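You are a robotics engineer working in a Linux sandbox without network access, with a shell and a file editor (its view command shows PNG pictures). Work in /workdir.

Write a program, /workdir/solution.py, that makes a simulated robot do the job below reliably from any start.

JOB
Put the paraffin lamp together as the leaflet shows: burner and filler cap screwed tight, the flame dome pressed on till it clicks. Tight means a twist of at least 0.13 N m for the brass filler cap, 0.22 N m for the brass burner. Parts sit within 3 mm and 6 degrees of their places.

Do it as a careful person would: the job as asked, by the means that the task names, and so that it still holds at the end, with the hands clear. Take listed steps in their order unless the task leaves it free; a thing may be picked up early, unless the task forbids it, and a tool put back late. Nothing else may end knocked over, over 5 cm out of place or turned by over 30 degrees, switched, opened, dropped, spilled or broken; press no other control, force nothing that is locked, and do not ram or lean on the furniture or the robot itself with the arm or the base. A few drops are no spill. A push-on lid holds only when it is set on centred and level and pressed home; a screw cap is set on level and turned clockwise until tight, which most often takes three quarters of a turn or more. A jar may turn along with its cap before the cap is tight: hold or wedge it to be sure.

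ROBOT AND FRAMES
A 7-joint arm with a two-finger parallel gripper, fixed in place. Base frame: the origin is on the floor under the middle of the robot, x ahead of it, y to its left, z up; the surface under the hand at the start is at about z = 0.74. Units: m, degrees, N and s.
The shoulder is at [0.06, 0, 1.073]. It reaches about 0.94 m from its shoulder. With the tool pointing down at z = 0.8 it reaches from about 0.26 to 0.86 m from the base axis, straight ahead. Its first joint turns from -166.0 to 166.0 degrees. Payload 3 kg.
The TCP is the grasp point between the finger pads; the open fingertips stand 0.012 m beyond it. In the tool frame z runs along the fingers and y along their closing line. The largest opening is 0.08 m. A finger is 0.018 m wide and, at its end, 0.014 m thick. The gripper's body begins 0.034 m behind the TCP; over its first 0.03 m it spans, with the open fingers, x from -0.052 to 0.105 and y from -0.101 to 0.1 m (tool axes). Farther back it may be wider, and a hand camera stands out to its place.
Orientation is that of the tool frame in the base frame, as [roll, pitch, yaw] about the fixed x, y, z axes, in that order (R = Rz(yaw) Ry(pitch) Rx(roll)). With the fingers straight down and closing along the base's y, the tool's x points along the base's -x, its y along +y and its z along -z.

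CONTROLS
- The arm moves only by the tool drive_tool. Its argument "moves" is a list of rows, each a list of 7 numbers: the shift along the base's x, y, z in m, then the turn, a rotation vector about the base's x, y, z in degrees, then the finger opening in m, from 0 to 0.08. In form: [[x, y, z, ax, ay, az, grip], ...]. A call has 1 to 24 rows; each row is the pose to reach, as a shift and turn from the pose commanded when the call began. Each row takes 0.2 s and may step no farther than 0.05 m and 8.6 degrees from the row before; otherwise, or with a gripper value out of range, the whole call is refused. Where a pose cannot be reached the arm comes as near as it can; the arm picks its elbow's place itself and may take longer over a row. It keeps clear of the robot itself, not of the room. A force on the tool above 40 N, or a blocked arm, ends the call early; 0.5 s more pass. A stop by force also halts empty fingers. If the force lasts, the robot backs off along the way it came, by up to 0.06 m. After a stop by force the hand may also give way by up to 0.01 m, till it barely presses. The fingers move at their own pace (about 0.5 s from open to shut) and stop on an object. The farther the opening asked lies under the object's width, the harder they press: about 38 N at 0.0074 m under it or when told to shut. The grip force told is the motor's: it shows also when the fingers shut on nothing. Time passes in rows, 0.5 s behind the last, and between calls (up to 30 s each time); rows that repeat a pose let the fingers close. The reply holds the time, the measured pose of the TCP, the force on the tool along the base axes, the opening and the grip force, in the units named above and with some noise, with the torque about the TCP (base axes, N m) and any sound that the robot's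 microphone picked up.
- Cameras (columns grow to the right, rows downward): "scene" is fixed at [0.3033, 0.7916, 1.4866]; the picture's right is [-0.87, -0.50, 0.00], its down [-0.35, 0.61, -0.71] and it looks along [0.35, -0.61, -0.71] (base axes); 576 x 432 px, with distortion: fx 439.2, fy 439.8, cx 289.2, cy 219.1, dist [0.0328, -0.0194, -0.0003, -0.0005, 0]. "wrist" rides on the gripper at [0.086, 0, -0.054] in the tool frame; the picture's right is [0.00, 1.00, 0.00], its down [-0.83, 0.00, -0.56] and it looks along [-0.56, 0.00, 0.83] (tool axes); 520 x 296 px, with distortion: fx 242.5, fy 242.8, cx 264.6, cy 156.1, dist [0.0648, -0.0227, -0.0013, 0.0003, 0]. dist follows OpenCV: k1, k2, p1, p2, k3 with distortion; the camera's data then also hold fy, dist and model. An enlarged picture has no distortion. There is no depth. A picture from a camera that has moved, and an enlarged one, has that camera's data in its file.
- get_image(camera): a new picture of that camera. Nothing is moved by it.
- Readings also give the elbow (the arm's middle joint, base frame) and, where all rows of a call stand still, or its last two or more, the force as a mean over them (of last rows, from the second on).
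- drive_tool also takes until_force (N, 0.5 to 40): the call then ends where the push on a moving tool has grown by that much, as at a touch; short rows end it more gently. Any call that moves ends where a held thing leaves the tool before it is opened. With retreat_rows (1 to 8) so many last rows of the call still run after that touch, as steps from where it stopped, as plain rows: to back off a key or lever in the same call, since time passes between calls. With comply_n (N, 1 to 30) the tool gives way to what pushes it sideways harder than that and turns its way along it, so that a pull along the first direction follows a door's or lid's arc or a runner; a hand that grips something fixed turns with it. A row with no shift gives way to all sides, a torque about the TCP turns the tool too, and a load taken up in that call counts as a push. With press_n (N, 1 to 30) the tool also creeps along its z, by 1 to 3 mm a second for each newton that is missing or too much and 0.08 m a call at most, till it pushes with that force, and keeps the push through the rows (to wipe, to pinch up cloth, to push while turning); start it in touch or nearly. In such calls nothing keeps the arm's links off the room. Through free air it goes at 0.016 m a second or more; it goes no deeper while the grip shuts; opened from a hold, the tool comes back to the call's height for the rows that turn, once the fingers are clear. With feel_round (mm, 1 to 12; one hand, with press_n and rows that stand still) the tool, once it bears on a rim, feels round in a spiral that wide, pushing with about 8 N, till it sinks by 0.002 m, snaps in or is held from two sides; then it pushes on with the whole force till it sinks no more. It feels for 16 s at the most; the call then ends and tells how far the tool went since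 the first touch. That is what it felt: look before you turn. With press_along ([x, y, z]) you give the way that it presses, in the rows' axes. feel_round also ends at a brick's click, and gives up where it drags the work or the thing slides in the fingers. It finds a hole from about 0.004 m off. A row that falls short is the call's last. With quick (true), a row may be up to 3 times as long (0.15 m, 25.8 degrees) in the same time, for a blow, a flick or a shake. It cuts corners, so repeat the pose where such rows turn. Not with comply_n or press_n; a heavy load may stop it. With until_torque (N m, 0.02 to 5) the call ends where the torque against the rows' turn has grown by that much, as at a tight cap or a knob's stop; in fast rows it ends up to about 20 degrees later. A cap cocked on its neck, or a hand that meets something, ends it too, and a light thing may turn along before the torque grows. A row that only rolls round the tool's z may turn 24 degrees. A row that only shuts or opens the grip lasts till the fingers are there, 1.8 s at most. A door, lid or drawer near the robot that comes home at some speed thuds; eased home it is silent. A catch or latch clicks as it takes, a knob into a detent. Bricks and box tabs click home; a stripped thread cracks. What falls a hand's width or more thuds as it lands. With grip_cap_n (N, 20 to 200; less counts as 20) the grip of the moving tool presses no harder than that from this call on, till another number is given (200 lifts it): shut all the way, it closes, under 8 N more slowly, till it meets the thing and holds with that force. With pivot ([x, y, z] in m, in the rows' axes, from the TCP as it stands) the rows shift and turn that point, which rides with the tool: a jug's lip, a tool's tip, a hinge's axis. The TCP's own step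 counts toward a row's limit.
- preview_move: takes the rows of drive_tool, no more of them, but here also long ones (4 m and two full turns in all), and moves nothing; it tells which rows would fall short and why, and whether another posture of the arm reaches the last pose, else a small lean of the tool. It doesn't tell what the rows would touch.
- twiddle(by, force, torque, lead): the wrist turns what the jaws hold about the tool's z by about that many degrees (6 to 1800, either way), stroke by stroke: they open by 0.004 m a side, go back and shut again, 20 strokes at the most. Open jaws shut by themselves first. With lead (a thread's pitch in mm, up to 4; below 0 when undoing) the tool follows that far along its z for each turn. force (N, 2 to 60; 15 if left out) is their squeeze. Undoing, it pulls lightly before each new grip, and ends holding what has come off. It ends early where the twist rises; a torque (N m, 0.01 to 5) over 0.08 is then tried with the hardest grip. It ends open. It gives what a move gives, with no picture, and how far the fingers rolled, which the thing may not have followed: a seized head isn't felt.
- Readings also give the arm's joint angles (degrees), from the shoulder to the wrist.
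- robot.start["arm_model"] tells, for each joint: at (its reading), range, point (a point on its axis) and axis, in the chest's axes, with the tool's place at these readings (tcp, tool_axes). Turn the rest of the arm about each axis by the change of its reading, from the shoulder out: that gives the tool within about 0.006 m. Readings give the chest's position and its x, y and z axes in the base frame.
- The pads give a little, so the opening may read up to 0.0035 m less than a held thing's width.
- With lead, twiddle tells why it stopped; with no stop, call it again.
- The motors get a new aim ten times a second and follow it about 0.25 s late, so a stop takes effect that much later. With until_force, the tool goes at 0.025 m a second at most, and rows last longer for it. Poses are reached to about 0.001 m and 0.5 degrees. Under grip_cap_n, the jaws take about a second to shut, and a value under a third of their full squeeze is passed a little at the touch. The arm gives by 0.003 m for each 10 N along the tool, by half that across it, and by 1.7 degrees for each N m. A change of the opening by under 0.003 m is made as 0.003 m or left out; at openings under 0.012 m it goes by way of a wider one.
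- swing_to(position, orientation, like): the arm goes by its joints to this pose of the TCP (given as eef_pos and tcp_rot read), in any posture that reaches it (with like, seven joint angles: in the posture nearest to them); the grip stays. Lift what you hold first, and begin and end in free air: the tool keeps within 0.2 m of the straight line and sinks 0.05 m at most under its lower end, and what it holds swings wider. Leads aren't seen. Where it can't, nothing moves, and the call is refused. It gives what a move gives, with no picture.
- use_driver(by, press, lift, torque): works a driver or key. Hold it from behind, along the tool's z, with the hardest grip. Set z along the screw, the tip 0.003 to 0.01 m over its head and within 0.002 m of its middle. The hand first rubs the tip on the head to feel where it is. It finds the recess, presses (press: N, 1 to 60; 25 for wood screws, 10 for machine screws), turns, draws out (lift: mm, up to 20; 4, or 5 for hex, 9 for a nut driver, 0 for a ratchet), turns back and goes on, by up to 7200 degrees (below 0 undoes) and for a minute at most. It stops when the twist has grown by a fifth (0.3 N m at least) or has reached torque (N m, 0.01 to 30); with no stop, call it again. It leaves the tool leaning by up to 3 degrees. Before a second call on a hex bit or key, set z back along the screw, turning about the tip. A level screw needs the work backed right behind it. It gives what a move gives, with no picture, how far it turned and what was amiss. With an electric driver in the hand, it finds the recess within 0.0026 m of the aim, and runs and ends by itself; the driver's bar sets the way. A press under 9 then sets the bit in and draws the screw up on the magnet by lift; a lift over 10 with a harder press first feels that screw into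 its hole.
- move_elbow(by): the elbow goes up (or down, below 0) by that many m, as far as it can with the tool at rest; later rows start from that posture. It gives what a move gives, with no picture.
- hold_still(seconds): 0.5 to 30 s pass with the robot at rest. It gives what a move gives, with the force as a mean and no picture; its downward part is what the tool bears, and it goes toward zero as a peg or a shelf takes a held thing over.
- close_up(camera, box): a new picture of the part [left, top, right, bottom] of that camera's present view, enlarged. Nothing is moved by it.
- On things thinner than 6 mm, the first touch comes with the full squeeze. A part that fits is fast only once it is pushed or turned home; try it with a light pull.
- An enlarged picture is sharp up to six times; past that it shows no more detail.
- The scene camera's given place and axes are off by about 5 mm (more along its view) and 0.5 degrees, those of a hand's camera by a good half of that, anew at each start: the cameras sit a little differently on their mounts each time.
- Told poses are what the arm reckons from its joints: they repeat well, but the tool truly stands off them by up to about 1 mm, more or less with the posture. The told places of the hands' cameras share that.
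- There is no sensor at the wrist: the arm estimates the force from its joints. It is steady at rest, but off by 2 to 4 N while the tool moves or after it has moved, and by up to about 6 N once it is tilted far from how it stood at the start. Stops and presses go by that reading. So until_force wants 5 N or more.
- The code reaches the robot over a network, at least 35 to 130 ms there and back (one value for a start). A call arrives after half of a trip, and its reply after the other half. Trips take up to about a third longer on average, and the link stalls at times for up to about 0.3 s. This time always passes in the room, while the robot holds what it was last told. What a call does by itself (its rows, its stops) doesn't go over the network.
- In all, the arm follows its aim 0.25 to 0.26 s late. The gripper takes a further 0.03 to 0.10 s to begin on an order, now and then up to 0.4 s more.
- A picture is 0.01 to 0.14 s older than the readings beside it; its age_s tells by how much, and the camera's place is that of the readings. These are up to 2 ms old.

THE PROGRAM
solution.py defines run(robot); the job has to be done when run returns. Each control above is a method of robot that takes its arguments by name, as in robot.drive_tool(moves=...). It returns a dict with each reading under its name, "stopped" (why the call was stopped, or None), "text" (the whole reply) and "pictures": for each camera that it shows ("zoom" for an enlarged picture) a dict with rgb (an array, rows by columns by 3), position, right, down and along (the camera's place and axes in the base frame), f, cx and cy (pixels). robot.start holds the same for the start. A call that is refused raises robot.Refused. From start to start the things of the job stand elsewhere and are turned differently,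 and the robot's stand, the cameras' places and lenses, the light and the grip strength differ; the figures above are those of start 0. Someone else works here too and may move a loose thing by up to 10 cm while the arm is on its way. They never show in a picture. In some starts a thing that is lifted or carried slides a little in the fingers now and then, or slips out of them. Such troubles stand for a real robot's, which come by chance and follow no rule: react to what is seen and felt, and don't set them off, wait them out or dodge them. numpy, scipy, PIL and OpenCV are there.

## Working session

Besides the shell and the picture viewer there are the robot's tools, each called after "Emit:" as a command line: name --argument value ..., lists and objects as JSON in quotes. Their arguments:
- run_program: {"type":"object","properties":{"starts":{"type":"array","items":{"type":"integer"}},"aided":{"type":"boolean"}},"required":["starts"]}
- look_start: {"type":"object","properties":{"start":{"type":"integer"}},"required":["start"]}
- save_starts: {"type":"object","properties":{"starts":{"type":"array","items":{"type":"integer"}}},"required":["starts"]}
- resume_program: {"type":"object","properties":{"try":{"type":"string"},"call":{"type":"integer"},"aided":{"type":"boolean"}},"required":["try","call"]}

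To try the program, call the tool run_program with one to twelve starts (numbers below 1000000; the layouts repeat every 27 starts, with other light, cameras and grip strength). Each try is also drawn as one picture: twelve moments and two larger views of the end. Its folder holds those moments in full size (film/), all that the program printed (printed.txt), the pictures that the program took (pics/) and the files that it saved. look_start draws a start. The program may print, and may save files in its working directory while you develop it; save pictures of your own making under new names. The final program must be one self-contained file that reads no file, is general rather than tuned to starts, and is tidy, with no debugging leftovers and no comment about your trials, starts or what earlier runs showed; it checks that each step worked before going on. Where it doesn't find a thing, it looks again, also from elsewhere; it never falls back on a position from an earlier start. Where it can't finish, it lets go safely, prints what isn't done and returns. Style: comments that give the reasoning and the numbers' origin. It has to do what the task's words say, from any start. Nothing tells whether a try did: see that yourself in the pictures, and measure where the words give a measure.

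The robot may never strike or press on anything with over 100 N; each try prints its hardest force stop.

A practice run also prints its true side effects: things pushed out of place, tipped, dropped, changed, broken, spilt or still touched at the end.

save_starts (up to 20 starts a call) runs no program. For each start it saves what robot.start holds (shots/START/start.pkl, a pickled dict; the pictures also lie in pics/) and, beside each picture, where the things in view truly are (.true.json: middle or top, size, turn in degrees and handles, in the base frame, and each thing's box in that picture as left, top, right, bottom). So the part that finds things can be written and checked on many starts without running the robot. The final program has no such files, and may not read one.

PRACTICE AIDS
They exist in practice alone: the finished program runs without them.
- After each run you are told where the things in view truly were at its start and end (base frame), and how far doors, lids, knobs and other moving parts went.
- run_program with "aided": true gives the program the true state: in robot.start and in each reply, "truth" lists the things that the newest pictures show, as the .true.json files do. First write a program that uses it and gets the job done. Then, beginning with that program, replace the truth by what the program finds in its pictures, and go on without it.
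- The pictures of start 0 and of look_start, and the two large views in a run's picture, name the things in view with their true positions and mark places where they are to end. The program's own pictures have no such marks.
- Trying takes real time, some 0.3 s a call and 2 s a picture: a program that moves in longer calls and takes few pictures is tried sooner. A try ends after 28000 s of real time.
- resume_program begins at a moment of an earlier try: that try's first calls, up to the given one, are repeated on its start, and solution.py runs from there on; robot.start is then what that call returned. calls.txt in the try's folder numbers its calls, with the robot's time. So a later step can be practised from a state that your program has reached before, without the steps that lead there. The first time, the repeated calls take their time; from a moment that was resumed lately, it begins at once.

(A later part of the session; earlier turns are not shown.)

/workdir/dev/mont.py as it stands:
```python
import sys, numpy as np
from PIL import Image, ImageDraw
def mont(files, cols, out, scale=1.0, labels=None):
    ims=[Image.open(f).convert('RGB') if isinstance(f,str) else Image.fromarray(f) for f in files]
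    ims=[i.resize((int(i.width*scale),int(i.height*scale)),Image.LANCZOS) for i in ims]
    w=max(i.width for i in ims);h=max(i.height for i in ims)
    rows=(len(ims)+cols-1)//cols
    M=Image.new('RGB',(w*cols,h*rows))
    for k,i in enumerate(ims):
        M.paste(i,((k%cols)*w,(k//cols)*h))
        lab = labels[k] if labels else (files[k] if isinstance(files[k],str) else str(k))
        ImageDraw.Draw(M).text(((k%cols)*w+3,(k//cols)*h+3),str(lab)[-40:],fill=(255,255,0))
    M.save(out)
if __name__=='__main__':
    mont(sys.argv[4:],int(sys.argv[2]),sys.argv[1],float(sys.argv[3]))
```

Emit:
run_program --starts '[112,113,114,115,116,117,118,119,120,121,122,123]' --aided false

```text
start 112: the program ran to its end; ended at 765 s after 571 calls; force stops 1, the hardest at 40 N; side effects: none; picture: runs/048_start112/film.png
truly, at the start (base frame, m): paraffin lamp tank middle [0.796, 0.082, 0.787], turned 11.0 degrees; small red washer middle [0.658, 0.147, 0.742], turned 153.0 degrees; wick tube middle [0.741, 0.206, 0.777], turned -98.0 degrees; cork washer middle [0.575, -0.074, 0.756], turned -116.0 degrees; shade ring middle [0.761, -0.091, 0.747], turned -93.0 degrees; chimney holder middle [0.544, 0.05, 0.748], turned -102.0 degrees; glass chimney middle [0.447, 0.271, 0.81], turned -12.0 degrees; lamp shade middle [0.536, -0.336, 0.789], turned 14.0 degrees; brass filler cap middle [0.653, -0.27, 0.748], turned -54.0 degrees; brass burner middle [0.71, 0.414, 0.757], turned 83.0 degrees; steel flame dome middle [0.669, 0.078, 0.751], turned -119.0 degrees; washer board middle [0.564, -0.096, 0.747], turned -116.0 degrees
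truly, at the end (base frame, m): paraffin lamp tank middle [0.797, 0.082, 0.787], turned 11.0 degrees; shade ring middle [0.798, 0.082, 0.851], turned -10.0 degrees; chimney holder middle [0.798, 0.082, 0.856], turned -72.0 degrees; glass chimney middle [0.798, 0.083, 0.922], turned 29.0 degrees; lamp shade middle [0.798, 0.083, 0.897], turned 76.0 degrees; brass filler cap middle [0.849, 0.092, 0.832], turned -78.0 degrees; steel flame dome middle [0.797, 0.082, 0.869], turned -110.0 degrees; wick block middle [0.63, 0.25, 0.763], turned -90.0 degrees
The lamp is put together.

start 113: the program ran to its end; ended at 925 s after 779 calls; force stops 0; side effects: none; picture: runs/048_start113/film.png
truly, at the start (base frame, m): paraffin lamp tank middle [0.39, -0.3, 0.787], turned -141.0 degrees; small red washer middle [0.583, -0.446, 0.742], turned -79.0 degrees; wick tube middle [0.686, -0.253, 0.777], turned 149.0 degrees; cork washer middle [0.437, -0.49, 0.756], turned -155.0 degrees; shade ring middle [0.479, -0.647, 0.747], turned -150.0 degrees; chimney holder middle [0.773, -0.198, 0.748], turned -54.0 degrees; glass chimney middle [0.668, -0.333, 0.81], turned 126.0 degrees; lamp shade middle [0.281, -0.745, 0.789], turned 91.0 degrees; brass filler cap middle [0.136, -0.44, 0.748], turned 53.0 degrees; brass burner middle [0.605, -0.566, 0.757], turned -74.0 degrees; steel flame dome middle [0.552, -0.076, 0.751], turned 101.0 degrees; washer board middle [0.414, -0.5, 0.747], turned -155.0 degrees; wick block middle [0.587, -0.233, 0.763], turned -135.0 degrees
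truly, at the end (base frame, m): paraffin lamp tank middle [0.388, -0.303, 0.787], turned -145.0 degrees; wick tube middle [0.388, -0.303, 0.831], turned -80.0 degrees; shade ring middle [0.388, -0.303, 0.851], turned 160.0 degrees; chimney holder middle [0.389, -0.304, 0.856], turned -11.0 degrees; glass chimney middle [0.389, -0.304, 0.922], turned -179.0 degrees; lamp shade middle [0.389, -0.304, 0.897], turned 71.0 degrees; steel flame dome middle [0.388, -0.303, 0.869], turned 47.0 degrees; wick block middle [0.587, -0.233, 0.763], turned -135.0 degrees
Looking again: the cork washer is not where it was.
Looking again: the cork washer is not where it was.
Looking again: the shade ring is not where it was.
Looking again: the cork washer is not where it was.
The lamp is put together.

start 114: the program ran to its end; ended at 866 s after 690 calls; force stops 0; side effects: none; picture: runs/048_start114/film.png
truly, at the start (base frame, m): paraffin lamp tank middle [0.705, 0.058, 0.787], turned -89.0 degrees; small red washer middle [0.829, -0.066, 0.742], turned -128.0 degrees; wick tube middle [0.716, -0.094, 0.777], turned -179.0 degrees; cork washer middle [0.636, -0.067, 0.756], turned -73.0 degrees; shade ring middle [0.824, -0.179, 0.747], turned -90.0 degrees; chimney holder middle [0.643, 0.303, 0.748], turned 78.0 degrees; glass chimney middle [0.773, 0.431, 0.81], turned 178.0 degrees; lamp shade middle [0.71, -0.417, 0.789], turned -46.0 degrees; brass filler cap middle [0.849, -0.01, 0.748], turned -156.0 degrees; brass burner middle [0.597, 0.417, 0.757], turned -45.0 degrees; steel flame dome middle [0.828, 0.112, 0.751], turned 135.0 degrees
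truly, at the end (base frame, m): paraffin lamp tank middle [0.705, 0.057, 0.787], turned -91.0 degrees; shade ring middle [0.704, 0.058, 0.851], turned -91.0 degrees; chimney holder middle [0.706, 0.057, 0.856], turned 66.0 degrees; glass chimney middle [0.706, 0.057, 0.922], turned -148.0 degrees; lamp shade middle [0.705, 0.058, 0.897], turned 121.0 degrees; steel flame dome middle [0.705, 0.057, 0.869], turned 21.0 degrees
Looking again: the burner slipped out of the fingers.
Looking again: the shade is not where it was.
The lamp is put together.

start 115: the program ran to its end; ended at 782 s after 630 calls; force stops 0; side effects: none; picture: runs/048_start115/film.png
truly, at the start (base frame, m): paraffin lamp tank middle [0.721, 0.122, 0.787], turned -99.0 degrees; small red washer middle [0.755, -0.083, 0.746], turned -150.0 degrees; wick tube middle [0.694, 0.234, 0.777], turned -169.0 degrees; cork washer middle [0.492, 0.055, 0.756], turned -95.0 degrees; shade ring middle [0.78, -0.082, 0.747], turned -72.0 degrees; chimney holder middle [0.488, 0.385, 0.748], turned -161.0 degrees; glass chimney middle [0.714, 0.456, 0.81], turned -48.0 degrees; lamp shade middle [0.779, -0.269, 0.789], turned 93.0 degrees; brass filler cap middle [0.537, -0.141, 0.748], turned -79.0 degrees; brass burner middle [0.811, 0.314, 0.757], turned -34.0 degrees; steel flame dome middle [0.593, 0.623, 0.751], turned -116.0 degrees; washer board middle [0.49, 0.03, 0.747], turned -95.0 degrees
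truly, at the end (base frame, m): paraffin lamp tank middle [0.721, 0.122, 0.787], turned -99.0 degrees; small red washer middle [0.713, 0.07, 0.822], turned -63.0 degrees; shade ring middle [0.722, 0.122, 0.851], turned -75.0 degrees; chimney holder middle [0.722, 0.122, 0.856], turned 148.0 degrees; glass chimney middle [0.722, 0.122, 0.922], turned -2.0 degrees; lamp shade middle [0.721, 0.122, 0.897], turned -46.0 degrees; brass filler cap middle [0.713, 0.07, 0.832], turned -83.0 degrees; steel flame dome middle [0.721, 0.122, 0.869], turned -135.0 degrees; washer board middle [0.49, 0.03, 0.747], turned -95.0 degrees; wick block middle [0.63, 0.3, 0.763], turned -90.0 degrees
The lamp is put together.

start 116: the program ran to its end; ended at 751 s after 582 calls; force stops 0; side effects: none; picture: runs/048_start116/film.png
truly, at the start (base frame, m): paraffin lamp tank middle [0.646, 0.225, 0.787], turned 91.0 degrees; small red washer middle [0.633, -0.131, 0.742], turned -39.0 degrees; wick tube middle [0.572, 0.114, 0.777], turned -38.0 degrees; cork washer middle [0.608, 0.016, 0.756], turned -62.0 degrees; shade ring middle [0.815, 0.045, 0.747], turned -70.0 degrees; chimney holder middle [0.481, 0.235, 0.748], turned 33.0 degrees; glass chimney middle [0.683, 0.46, 0.81], turned 158.0 degrees; lamp shade middle [0.876, -0.186, 0.789], turned -11.0 degrees; brass filler cap middle [0.393, -0.079, 0.748], turned 29.0 degrees; brass burner middle [0.671, 0.113, 0.757], turned -99.0 degrees; steel flame dome middle [0.439, 0.514, 0.751], turned 21.0 degrees; washer board middle [0.62, -0.006, 0.747], turned -62.0 degrees
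truly, at the end (base frame, m): paraffin lamp tank middle [0.645, 0.227, 0.787], turned 91.0 degrees; shade ring middle [0.645, 0.226, 0.851], turned -75.0 degrees; chimney holder middle [0.645, 0.226, 0.856], turned 65.0 degrees; glass chimney middle [0.645, 0.226, 0.922], turned -148.0 degrees; lamp shade middle [0.645, 0.225, 0.897], turned -157.0 degrees; steel flame dome middle [0.645, 0.227, 0.869], turned -31.0 degrees; washer board middle [0.62, -0.006, 0.747], turned -62.0 degrees
The lamp is put together.

start 117: the program ran to its end; ended at 731 s after 578 calls; force stops 0; side effects: none; picture: runs/048_start117/film.png
truly, at the start (base frame, m): paraffin lamp tank middle [0.695, 0.146, 0.787], turned -87.0 degrees; small red washer middle [0.526, -0.085, 0.742], turned -57.0 degrees; wick tube middle [0.421, 0.186, 0.777], turned 18.0 degrees; cork washer middle [0.491, 0.032, 0.756], turned -92.0 degrees; shade ring middle [0.751, -0.036, 0.747], turned -79.0 degrees; chimney holder middle [0.741, 0.421, 0.748], turned 68.0 degrees; glass chimney middle [0.57, 0.421, 0.81], turned -13.0 degrees; lamp shade middle [0.839, -0.275, 0.789], turned -59.0 degrees; brass filler cap middle [0.599, -0.139, 0.748], turned 112.0 degrees; brass burner middle [0.655, 0.413, 0.757], turned -169.0 degrees; steel flame dome middle [0.793, 0.322, 0.751], turned -172.0 degrees; wick block middle [0.58, 0.3, 0.763], turned -90.0 degrees; washer board middle [0.49, 0.007, 0.747], turned -92.0 degrees
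truly, at the end (base frame, m): paraffin lamp tank middle [0.695, 0.146, 0.787], turned -87.0 degrees; shade ring middle [0.695, 0.147, 0.851], turned -83.0 degrees; glass chimney middle [0.696, 0.147, 0.922], turned 30.0 degrees; lamp shade middle [0.696, 0.148, 0.897], turned -87.0 degrees; washer board middle [0.49, 0.008, 0.747], turned -92.0 degrees
The lamp is put together.

start 118: the program ran to its end; ended at 704 s after 585 calls; force stops 0; side effects: none; picture: runs/048_start118/film.png
truly, at the start (base frame, m): paraffin lamp tank middle [0.636, 0.078, 0.787], turned -84.0 degrees; small red washer middle [0.462, 0.087, 0.742], turned -114.0 degrees; wick tube middle [0.712, 0.204, 0.777], turned 64.0 degrees; cork washer middle [0.492, -0.094, 0.756], turned -75.0 degrees; shade ring middle [0.734, -0.118, 0.747], turned 16.0 degrees; chimney holder middle [0.34, 0.279, 0.748], turned 41.0 degrees; glass chimney middle [0.656, 0.396, 0.81], turned -40.0 degrees; lamp shade middle [0.712, -0.322, 0.789], turned -135.0 degrees; brass filler cap middle [0.539, -0.282, 0.748], turned 90.0 degrees; brass burner middle [0.644, 0.23, 0.757], turned 164.0 degrees; steel flame dome middle [0.432, 0.171, 0.751], turned -110.0 degrees; wick block middle [0.53, 0.25, 0.763], turned -90.0 degrees; washer board middle [0.499, -0.118, 0.747], turned -75.0 degrees
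truly, at the end (base frame, m): paraffin lamp tank middle [0.636, 0.078, 0.787], turned -84.0 degrees; small red washer middle [0.642, 0.025, 0.822], turned -74.0 degrees; shade ring middle [0.638, 0.078, 0.851], turned 13.0 degrees; glass chimney middle [0.638, 0.076, 0.922], turned 4.0 degrees; lamp shade middle [0.639, 0.077, 0.897], turned -141.0 degrees; brass filler cap middle [0.642, 0.026, 0.832], turned 85.0 degrees; wick block middle [0.53, 0.25, 0.763], turned -90.0 degrees
The lamp is put together.

start 119: the program ran to its end; ended at 744 s after 593 calls; force stops 0; side effects: none; picture: runs/048_start119/film.png
truly, at the start (base frame, m): paraffin lamp tank middle [0.753, 0.131, 0.787], turned -86.0 degrees; small red washer middle [0.703, -0.002, 0.742], turned 18.0 degrees; wick tube middle [0.699, 0.491, 0.777], turned -140.0 degrees; cork washer middle [0.52, -0.038, 0.756], turned -92.0 degrees; shade ring middle [0.885, -0.095, 0.747], turned 168.0 degrees; chimney holder middle [0.769, 0.428, 0.748], turned -159.0 degrees; glass chimney middle [0.758, 0.339, 0.81], turned -92.0 degrees; lamp shade middle [0.62, -0.295, 0.789], turned 95.0 degrees; brass filler cap middle [0.529, -0.178, 0.748], turned 102.0 degrees; brass burner middle [0.623, 0.034, 0.757], turned -58.0 degrees; steel flame dome middle [0.674, 0.388, 0.751], turned 176.0 degrees; washer board middle [0.519, -0.063, 0.747], turned -92.0 degrees
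truly, at the end (base frame, m): paraffin lamp tank middle [0.754, 0.131, 0.787], turned -87.0 degrees; small red washer middle [0.756, 0.078, 0.822], turned 25.0 degrees; shade ring middle [0.754, 0.131, 0.851], turned 167.0 degrees; chimney holder middle [0.754, 0.132, 0.856], turned 110.0 degrees; glass chimney middle [0.755, 0.132, 0.922], turned -37.0 degrees; lamp shade middle [0.755, 0.132, 0.897], turned -16.0 degrees; steel flame dome middle [0.754, 0.131, 0.869], turned -145.0 degrees; washer board middle [0.519, -0.063, 0.747], turned -92.0 degrees; wick block middle [0.63, 0.25, 0.763], turned -90.0 degrees
The lamp is put together.

start 120: the program ran to its end; ended at 744 s after 788 calls; force stops 0; side effects: none; picture: runs/048_start120/film.png
truly, at the start (base frame, m): paraffin lamp tank middle [0.549, 0.25, 0.787], turned -54.0 degrees; small red washer middle [0.718, 0.066, 0.753], turned -14.0 degrees; wick tube middle [0.805, 0.154, 0.777], turned -120.0 degrees; cork washer middle [0.519, 0.079, 0.756], turned -68.0 degrees; shade ring middle [0.768, 0.016, 0.747], turned -78.0 degrees; chimney holder middle [0.469, 0.488, 0.748], turned 48.0 degrees; glass chimney middle [0.64, 0.515, 0.81], turned -45.0 degrees; lamp shade middle [0.57, -0.133, 0.789], turned 173.0 degrees; brass filler cap middle [0.815, -0.254, 0.748], turned -16.0 degrees; brass burner middle [0.722, 0.438, 0.757], turned -121.0 degrees; steel flame dome middle [0.765, 0.308, 0.751], turned -72.0 degrees; washer board middle [0.528, 0.056, 0.747], turned -68.0 degrees
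truly, at the end (base frame, m): paraffin lamp tank middle [0.549, 0.25, 0.787], turned -54.0 degrees; small red washer middle [0.58, 0.207, 0.822], turned 46.0 degrees; wick tube middle [0.805, 0.154, 0.777], turned -120.0 degrees; cork washer middle [0.519, 0.079, 0.756], turned -68.0 degrees; shade ring middle [0.768, 0.016, 0.747], turned -78.0 degrees; chimney holder middle [0.469, 0.488, 0.748], turned 48.0 degrees; glass chimney middle [0.64, 0.515, 0.81], turned -45.0 degrees; lamp shade middle [0.57, -0.133, 0.789], turned 173.0 degrees; brass filler cap middle [0.349, 0.309, 0.752], turned 121.0 degrees; brass burner middle [0.722, 0.438, 0.757], turned -121.0 degrees; steel flame dome middle [0.765, 0.308, 0.751], turned -72.0 degrees; washer board middle [0.528, 0.056, 0.747], turned -68.0 degrees
Looking again: the red washer is not where it was.
Looking again: the filler cap slipped out of the fingers.
Looking again: the filler cap is not where it was.
Looking again: the filler cap is not where it was.
Looking again: the filler cap is not where it was.
Looking again: the hand has no room to grip the filler cap.
Looking again: the filler cap is not where it was.
Looking again: the filler cap slid down in the fingers.
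Looking again: the filler cap is not where it was.
Looking again: the hand has no room to grip the filler cap.
Looking again: the filler cap is not where it was.
Looking again: the filler cap is not where it was.
Stopped: it went wrong too often. Not done: filler cap, wick tube, cork washer, burner, shade ring, chimney holder, flame dome, glass chimney, shade.

start 121: the program ran to its end; ended at 725 s after 576 calls; force stops 0; side effects: none; picture: runs/048_start121/film.png
truly, at the start (base frame, m): paraffin lamp tank middle [0.6, 0.239, 0.787], turned 166.0 degrees; small red washer middle [0.831, 0.205, 0.742], turned 74.0 degrees; wick tube middle [0.381, 0.316, 0.777], turned -12.0 degrees; cork washer middle [0.52, 0.053, 0.756], turned -75.0 degrees; shade ring middle [0.7, 0.044, 0.747], turned 92.0 degrees; chimney holder middle [0.658, 0.511, 0.748], turned -54.0 degrees; glass chimney middle [0.339, 0.471, 0.81], turned -160.0 degrees; lamp shade middle [0.702, -0.175, 0.789], turned -3.0 degrees; brass filler cap middle [0.433, -0.096, 0.748], turned 43.0 degrees; brass burner middle [0.438, 0.203, 0.757], turned -51.0 degrees; steel flame dome middle [0.505, 0.62, 0.751], turned -132.0 degrees; washer board middle [0.527, 0.029, 0.747], turned -75.0 degrees
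truly, at the end (base frame, m): paraffin lamp tank middle [0.6, 0.239, 0.787], turned 166.0 degrees; small red washer middle [0.548, 0.252, 0.822], turned 156.0 degrees; shade ring middle [0.6, 0.24, 0.851], turned 174.0 degrees; chimney holder middle [0.6, 0.241, 0.856], turned 1.0 degrees; glass chimney middle [0.6, 0.242, 0.922], turned -125.0 degrees; lamp shade middle [0.6, 0.242, 0.897], turned 16.0 degrees; brass filler cap middle [0.549, 0.252, 0.832], turned 107.0 degrees; steel flame dome middle [0.6, 0.239, 0.869], turned 178.0 degrees; wick block middle [0.53, 0.4, 0.763], turned -90.0 degrees
The lamp is put together.

start 122: the program ran to its end; ended at 771 s after 571 calls; force stops 0; side effects: none; picture: runs/048_start122/film.png
truly, at the start (base frame, m): paraffin lamp tank middle [0.46, 0.083, 0.787], turned -172.0 degrees; small red washer middle [0.434, -0.258, 0.742], turned -73.0 degrees; wick tube middle [0.68, 0.229, 0.777], turned 11.0 degrees; cork washer middle [0.514, -0.097, 0.756], turned -100.0 degrees; shade ring middle [0.715, -0.041, 0.747], turned -95.0 degrees; chimney holder middle [0.354, 0.297, 0.748], turned 113.0 degrees; glass chimney middle [0.712, 0.101, 0.81], turned -53.0 degrees; lamp shade middle [0.707, -0.323, 0.789], turned -51.0 degrees; brass filler cap middle [0.581, -0.082, 0.748], turned 129.0 degrees; brass burner middle [0.518, 0.378, 0.757], turned 85.0 degrees; steel flame dome middle [0.675, 0.452, 0.751], turned 152.0 degrees; washer board middle [0.51, -0.121, 0.747], turned -100.0 degrees
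truly, at the end (base frame, m): paraffin lamp tank middle [0.46, 0.083, 0.787], turned -172.0 degrees; small red washer middle [0.408, 0.075, 0.822], turned 12.0 degrees; wick tube middle [0.46, 0.083, 0.831], turned 85.0 degrees; shade ring middle [0.461, 0.083, 0.851], turned -31.0 degrees; chimney holder middle [0.461, 0.083, 0.856], turned 110.0 degrees; glass chimney middle [0.462, 0.083, 0.922], turned 20.0 degrees; lamp shade middle [0.462, 0.083, 0.897], turned -52.0 degrees; brass filler cap middle [0.408, 0.076, 0.832], turned 164.0 degrees; steel flame dome middle [0.46, 0.083, 0.869], turned 108.0 degrees; wick block middle [0.53, 0.25, 0.763], turned -90.0 degrees
The lamp is put together.

start 123: the program ran to its end; ended at 850 s after 718 calls; force stops 0; side effects: none; picture: runs/048_start123/film.png
truly, at the start (base frame, m): paraffin lamp tank middle [0.728, 0.184, 0.787], turned 131.0 degrees; small red washer middle [0.658, -0.077, 0.742], turned -68.0 degrees; wick tube middle [0.651, 0.492, 0.777], turned 109.0 degrees; cork washer middle [0.446, -0.066, 0.756], turned -90.0 degrees; shade ring middle [0.874, -0.244, 0.747], turned 51.0 degrees; chimney holder middle [0.477, 0.199, 0.748], turned -57.0 degrees; glass chimney middle [0.506, 0.312, 0.81], turned -109.0 degrees; lamp shade middle [0.401, -0.285, 0.789], turned -61.0 degrees; brass filler cap middle [0.742, -0.047, 0.748], turned 85.0 degrees; brass burner middle [0.417, 0.306, 0.757], turned 105.0 degrees; steel flame dome middle [0.713, 0.404, 0.751], turned -94.0 degrees; washer board middle [0.446, -0.091, 0.747], turned -90.0 degrees
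truly, at the end (base frame, m): paraffin lamp tank middle [0.728, 0.184, 0.787], turned 131.0 degrees; small red washer middle [0.693, 0.225, 0.822], turned -167.0 degrees; shade ring middle [0.728, 0.185, 0.851], turned 74.0 degrees; chimney holder middle [0.728, 0.185, 0.856], turned -37.0 degrees; glass chimney middle [0.728, 0.185, 0.922], turned -58.0 degrees; lamp shade middle [0.729, 0.186, 0.897], turned 94.0 degrees; steel flame dome middle [0.728, 0.184, 0.869], turned -130.0 degrees; wick block middle [0.58, 0.2, 0.763], turned -90.0 degrees
Looking again: the red washer did not go down.
Looking again: the burner slipped out of the fingers.
The lamp is put together.
```

```bash
cd /workdir; cat runs/048_start120/printed.txt; ls runs/048_start120 runs/048_start120/pics | head -30; ls runs/048_start120/pics | wc -l; cat dev/ends.py; cat dev/lastpics.py; cat dev/raw.py
```

```text
Looking again: the red washer is not where it was.
Looking again: the filler cap slipped out of the fingers.
Looking again: the filler cap is not where it was.
Looking again: the filler cap is not where it was.
Looking again: the filler cap is not where it was.
Looking again: the hand has no room to grip the filler cap.
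Looking again: the filler cap is not where it was.
Looking again: the filler cap slid down in the fingers.
Looking again: the filler cap is not where it was.
Looking again: the hand has no room to grip the filler cap.
Looking again: the filler cap is not where it was.
Looking again: the filler cap is not where it was.
Stopped: it went wrong too often. Not done: filler cap, wick tube, cork washer, burner, shade ring, chimney holder, flame dome, glass chimney, shade.
runs/048_start120:
calls.txt
film
film.png
pics
printed.txt
solution.py

runs/048_start120/pics:
000_scene.json
000_scene.png
000_wrist.json
000_wrist.png
002_zoom.json
002_zoom.png
003_zoom.json
003_zoom.png
004_zoom.json
004_zoom.png
005_zoom.json
005_zoom.png
006_zoom.json
006_zoom.png
007_zoom.json
007_zoom.png
008_zoom.json
008_zoom.png
009_zoom.json
009_zoom.png
010_zoom.json
1160
import sys,glob
from PIL import Image
ds=sorted(sum([glob.glob('/workdir/runs/%s_start*'%a) for a in sys.argv[1:]],[]))
ims=[Image.open(d+'/film.png').crop((40,600,1280,1000)).resize((775,250),Image.LANCZOS) for d in ds]
M=Image.new('RGB',(1550,250*((len(ims)+1)//2)))
for k,i in enumerate(ims): M.paste(i,(775*(k%2),250*(k//2)))
M.save('/workdir/dev/m1.png'); print([d.split('/')[-1] for d in ds])
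import sys,glob,os
sys.path.insert(0,'/workdir/dev')
from mont import mont
def pics(run):
    files=sorted(glob.glob(run+'/pics/*_zoom.png'),key=lambda f:int(os.path.basename(f).split('_')[0]))
    calls=[l.split() for l in open(run+'/calls.txt')]
    ids=[int(c[0]) for c in calls if c[-1]=='close_up']
    return dict(zip(ids,files)),calls
def singles(run):
    """close-ups that are not tiles of a panorama (the last of each burst)"""
    P,calls=pics(run); out=[]; burst=[]
    for c in calls+[['0','','','x']]:
        if c[-1]=='close_up': burst.append(int(c[0]))
        else:
            if 0<len(burst)<9: out.append(burst[-1])
            burst=[]
    return P,out
if __name__=='__main__':
    run=sys.argv[1]; lo,hi=int(sys.argv[2]),int(sys.argv[3]); P,S=singles(run); S=[s for s in S if lo<=s<=hi][-16:]
    mont([P[s] for s in S],4,'/workdir/dev/m1.png',0.75,['#%d'%s for s in S]); print(S)
"""offline views of a run without hooks, with the state of a checkpoint of the same start"""
import sys; sys.path.insert(0,'/workdir/dev')
from ev import *
from lastpics import pics
def job_ck(path):
    ck=pickle.load(open(path,'rb')); j=Job(Fake(ck['start'])); P=lambda q: None if q is None else Pose(*q)
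    j.eyes.mount=P(ck['mount']); j.finder.usual=ck.get('usual',0)
    for p,(pose,d) in zip(j.kit.all,ck['parts']): p.pose=P(pose); p.__dict__.update(d)
    j.by={p.name:p for p in j.kit.all}; j.arm.aim=j.arm.stance=ck['aim']
    return j
def raw_views(run,j):
    F,calls=pics(run)
    def get(i,op=0.08):
        if isinstance(i,list): return stitch([get(k) for k in i])
        p=json.load(open(F[i][:-3]+'json')); p['rgb']=np.array(Image.open(F[i]).convert('RGB'))
        tool=Eyes.told(p)*j.eyes.told_mount.inverse()
        return View(p,tool*j.eyes.mount,j.eyes.grey['wrist'],tool,op)
    panos=[];b=[]
    for c in calls+[['0','x']]:
        if c[-1]=='close_up': b+=[int(c[0])]*(Image.open(F[int(c[0])]).width==520)
        else:
            if len(b)>=9: panos.append(b[-9:])
            b=[]
    return get,panos
def draw(v,items):
    im=np.ascontiguousarray(v.rgb.copy())
    for shape,pose in items:
        for u in v.project(v.outline(shape,pose)[0]): cv2.circle(im,(int(round(u[0])),int(round(u[1]))),0,(0,255,255),-1)
    return im
```

View /workdir/runs/048_start120/film.png

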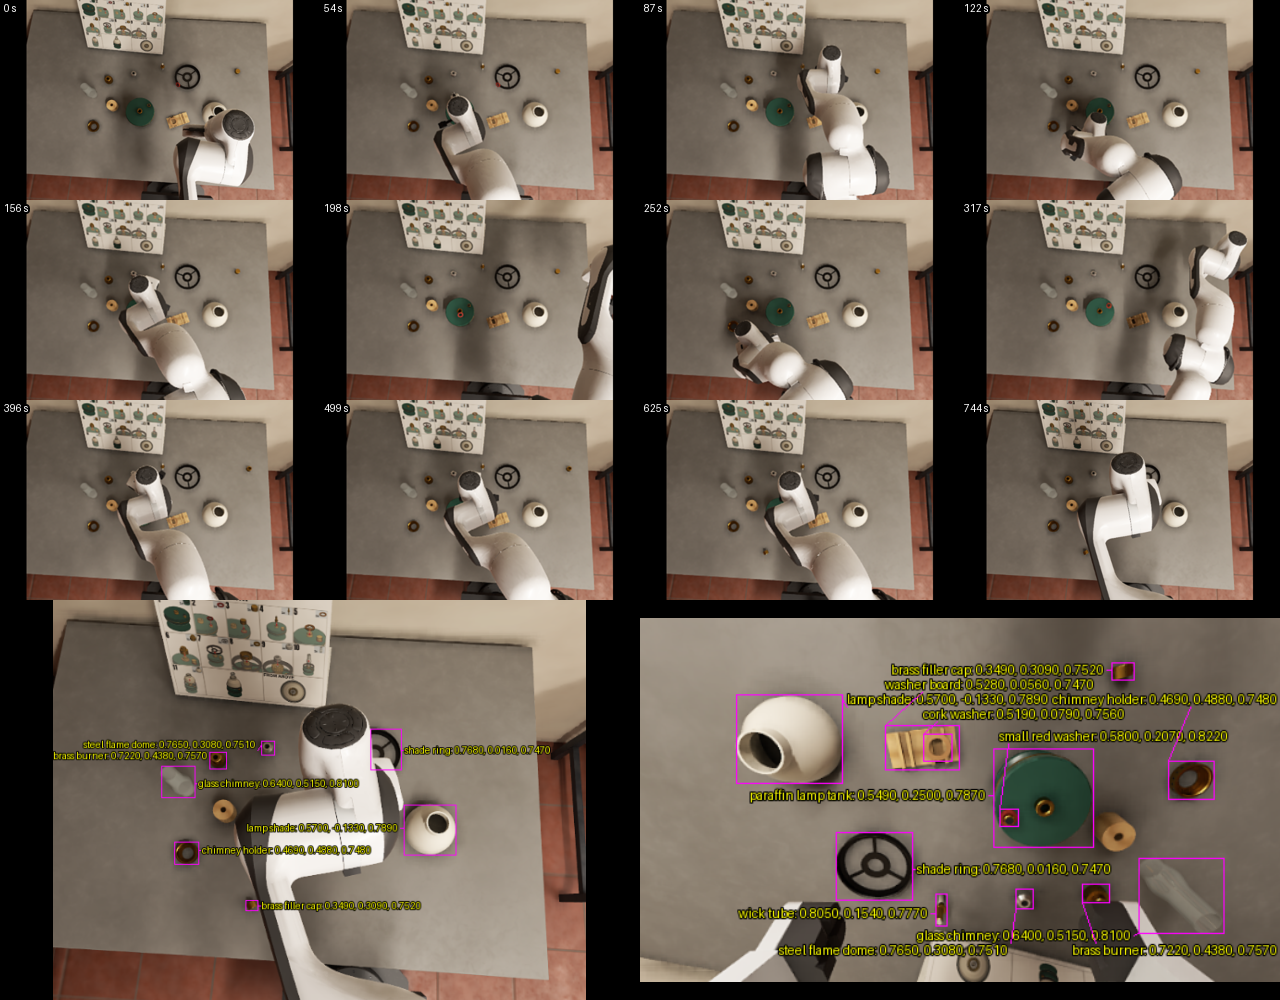

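```bash
cd /workdir; python dev/ends.py 048; awk '{print}' runs/048_start120/calls.txt | grep -v close_up | sed -n '1,400p' | awk '{printf "%s|", $0} END{print ""}' | cut -c1-9000
```

```text
['048_start112', '048_start113', '048_start114', '048_start115', '048_start116', '048_start117', '048_start118', '048_start119', '048_start120', '048_start121', '048_start122', '048_start123']
1 1.9 s drive_tool|12 5.7 s drive_tool|23 9.4 s drive_tool|36 48.0 s drive_tool|42 53.7 s drive_tool|47 56.0 s drive_tool|52 60.1 s drive_tool|57 64.9 s drive_tool|62 67.2 s drive_tool|67 71.3 s drive_tool|68 72.8 s move_elbow|73 87.3 s drive_tool|76 91.8 s drive_tool|79 98.6 s drive_tool|80 100.2 s move_elbow|83 102.2 s drive_tool|84 104.6 s drive_tool|85 106.4 s drive_tool|86 107.6 s drive_tool|89 109.7 s drive_tool|92 115.1 s drive_tool|93 118.0 s drive_tool|94 120.4 s drive_tool|95 121.6 s drive_tool|96 123.7 s drive_tool|97 124.9 s drive_tool|98 128.3 s drive_tool|101 132.9 s drive_tool|104 140.2 s drive_tool|107 142.1 s drive_tool|108 143.6 s drive_tool|109 146.5 s drive_tool|110 147.7 s drive_tool|113 149.3 s drive_tool|116 151.3 s drive_tool|119 155.0 s drive_tool|124 157.7 s drive_tool|127 162.0 s drive_tool|128 163.0 s drive_tool|129 164.6 s drive_tool|130 165.9 s drive_tool|131 168.0 s drive_tool|134 172.5 s drive_tool|137 177.5 s drive_tool|138 179.5 s drive_tool|139 180.6 s drive_tool|140 183.5 s drive_tool|152 187.3 s drive_tool|163 191.0 s drive_tool|175 197.8 s drive_tool|187 201.9 s drive_tool|198 206.1 s drive_tool|209 210.2 s drive_tool|220 225.1 s drive_tool|223 229.5 s drive_tool|226 236.2 s drive_tool|229 238.1 s drive_tool|230 240.3 s drive_tool|231 242.1 s drive_tool|232 243.4 s drive_tool|235 245.4 s drive_tool|238 248.9 s drive_tool|239 251.8 s drive_tool|240 254.2 s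 drive_tool|241 255.2 s drive_tool|242 257.2 s drive_tool|243 258.7 s drive_tool|244 263.0 s drive_tool|247 267.6 s drive_tool|250 274.2 s drive_tool|253 276.1 s drive_tool|254 277.6 s drive_tool|255 280.4 s drive_tool|256 281.6 s drive_tool|259 283.2 s drive_tool|262 285.4 s drive_tool|265 289.1 s drive_tool|269 292.1 s drive_tool|272 296.5 s drive_tool|273 297.5 s drive_tool|274 299.1 s drive_tool|275 300.4 s drive_tool|276 303.0 s drive_tool|279 307.4 s drive_tool|282 312.5 s drive_tool|285 316.8 s drive_tool|288 320.7 s drive_tool|291 322.6 s drive_tool|292 324.5 s drive_tool|293 326.4 s drive_tool|295 327.7 s drive_tool|297 329.5 s drive_tool|300 332.2 s drive_tool|301 333.5 s drive_tool|302 335.5 s drive_tool|303 336.9 s drive_tool|304 340.0 s drive_tool|314 343.6 s drive_tool|325 347.4 s drive_tool|337 353.9 s drive_tool|341 358.8 s drive_tool|344 363.3 s drive_tool|345 365.3 s drive_tool|346 366.4 s drive_tool|347 369.2 s drive_tool|358 372.9 s drive_tool|369 376.6 s drive_tool|380 387.0 s drive_tool|383 391.6 s drive_tool|386 395.9 s drive_tool|387 397.9 s drive_tool|388 398.9 s drive_tool|389 403.2 s drive_tool|400 406.9 s drive_tool|411 410.6 s drive_tool|423 422.8 s drive_tool|426 426.7 s drive_tool|429 430.7 s drive_tool|430 432.8 s drive_tool|431 433.9 s drive_tool|432 436.9 s drive_tool|433 440.0 s drive_tool|444 443.6 s drive_tool|455 447.3 s drive_tool|468 457.5 s drive_tool|471 462.0 s drive_tool|474 466.9 s drive_tool|475 468.9 s drive_tool|476 470.0 s drive_tool|477 472.6 s drive_tool|488 476.5 s drive_tool|499 480.4 s drive_tool|511 490.7 s drive_tool|514 495.2 s drive_tool|517 499.4 s drive_tool|518 501.4 s drive_tool|519 502.5 s drive_tool|520 505.2 s drive_tool|521 506.3 s move_elbow|532 510.1 s drive_tool|542 513.6 s drive_tool|554 524.0 s drive_tool|558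 529.3 s drive_tool|561 537.5 s drive_tool|562 541.2 s drive_tool|565 543.1 s drive_tool|566 545.1 s drive_tool|567 547.0 s drive_tool|568 548.2 s drive_tool|571 550.2 s drive_tool|574 556.5 s drive_tool|575 560.5 s drive_tool|576 563.4 s drive_tool|577 565.8 s drive_tool|578 567.1 s drive_tool|579 569.1 s drive_tool|580 570.5 s drive_tool|581 574.4 s drive_tool|584 578.3 s drive_tool|587 583.5 s drive_tool|590 585.5 s drive_tool|591 587.7 s drive_tool|592 589.6 s drive_tool|593 590.8 s drive_tool|596 592.8 s drive_tool|599 594.9 s drive_tool|600 596.2 s drive_tool|601 598.2 s drive_tool|602 599.7 s drive_tool|603 600.7 s drive_tool|604 602.7 s drive_tool|605 603.7 s drive_tool|606 607.0 s drive_tool|617 610.7 s drive_tool|628 614.4 s drive_tool|640 620.8 s drive_tool|643 625.2 s drive_tool|646 629.3 s drive_tool|647 631.4 s drive_tool|648 632.4 s drive_tool|649 635.1 s drive_tool|650 636.2 s move_elbow|661 639.8 s drive_tool|672 643.5 s drive_tool|684 653.2 s drive_tool|687 657.6 s drive_tool|691 661.6 s drive_tool|692 663.6 s drive_tool|693 664.7 s drive_tool|694 669.1 s drive_tool|695 670.4 s move_elbow|706 674.1 s drive_tool|717 678.0 s drive_tool|729 688.0 s drive_tool|733 692.7 s drive_tool|734 693.9 s move_elbow|737 697.8 s drive_tool|738 699.9 s drive_tool|739 700.9 s drive_tool|740 705.4 s drive_tool|741 707.3 s move_elbow|752 710.9 s drive_tool|763 714.9 s drive_tool|775 726.2 s drive_tool|780 730.3 s drive_tool|784 734.1 s drive_tool|785 736.2 s drive_tool|786 737.2 s drive_tool|787 740.7 s drive_tool|788 744.1 s drive_tool|
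```

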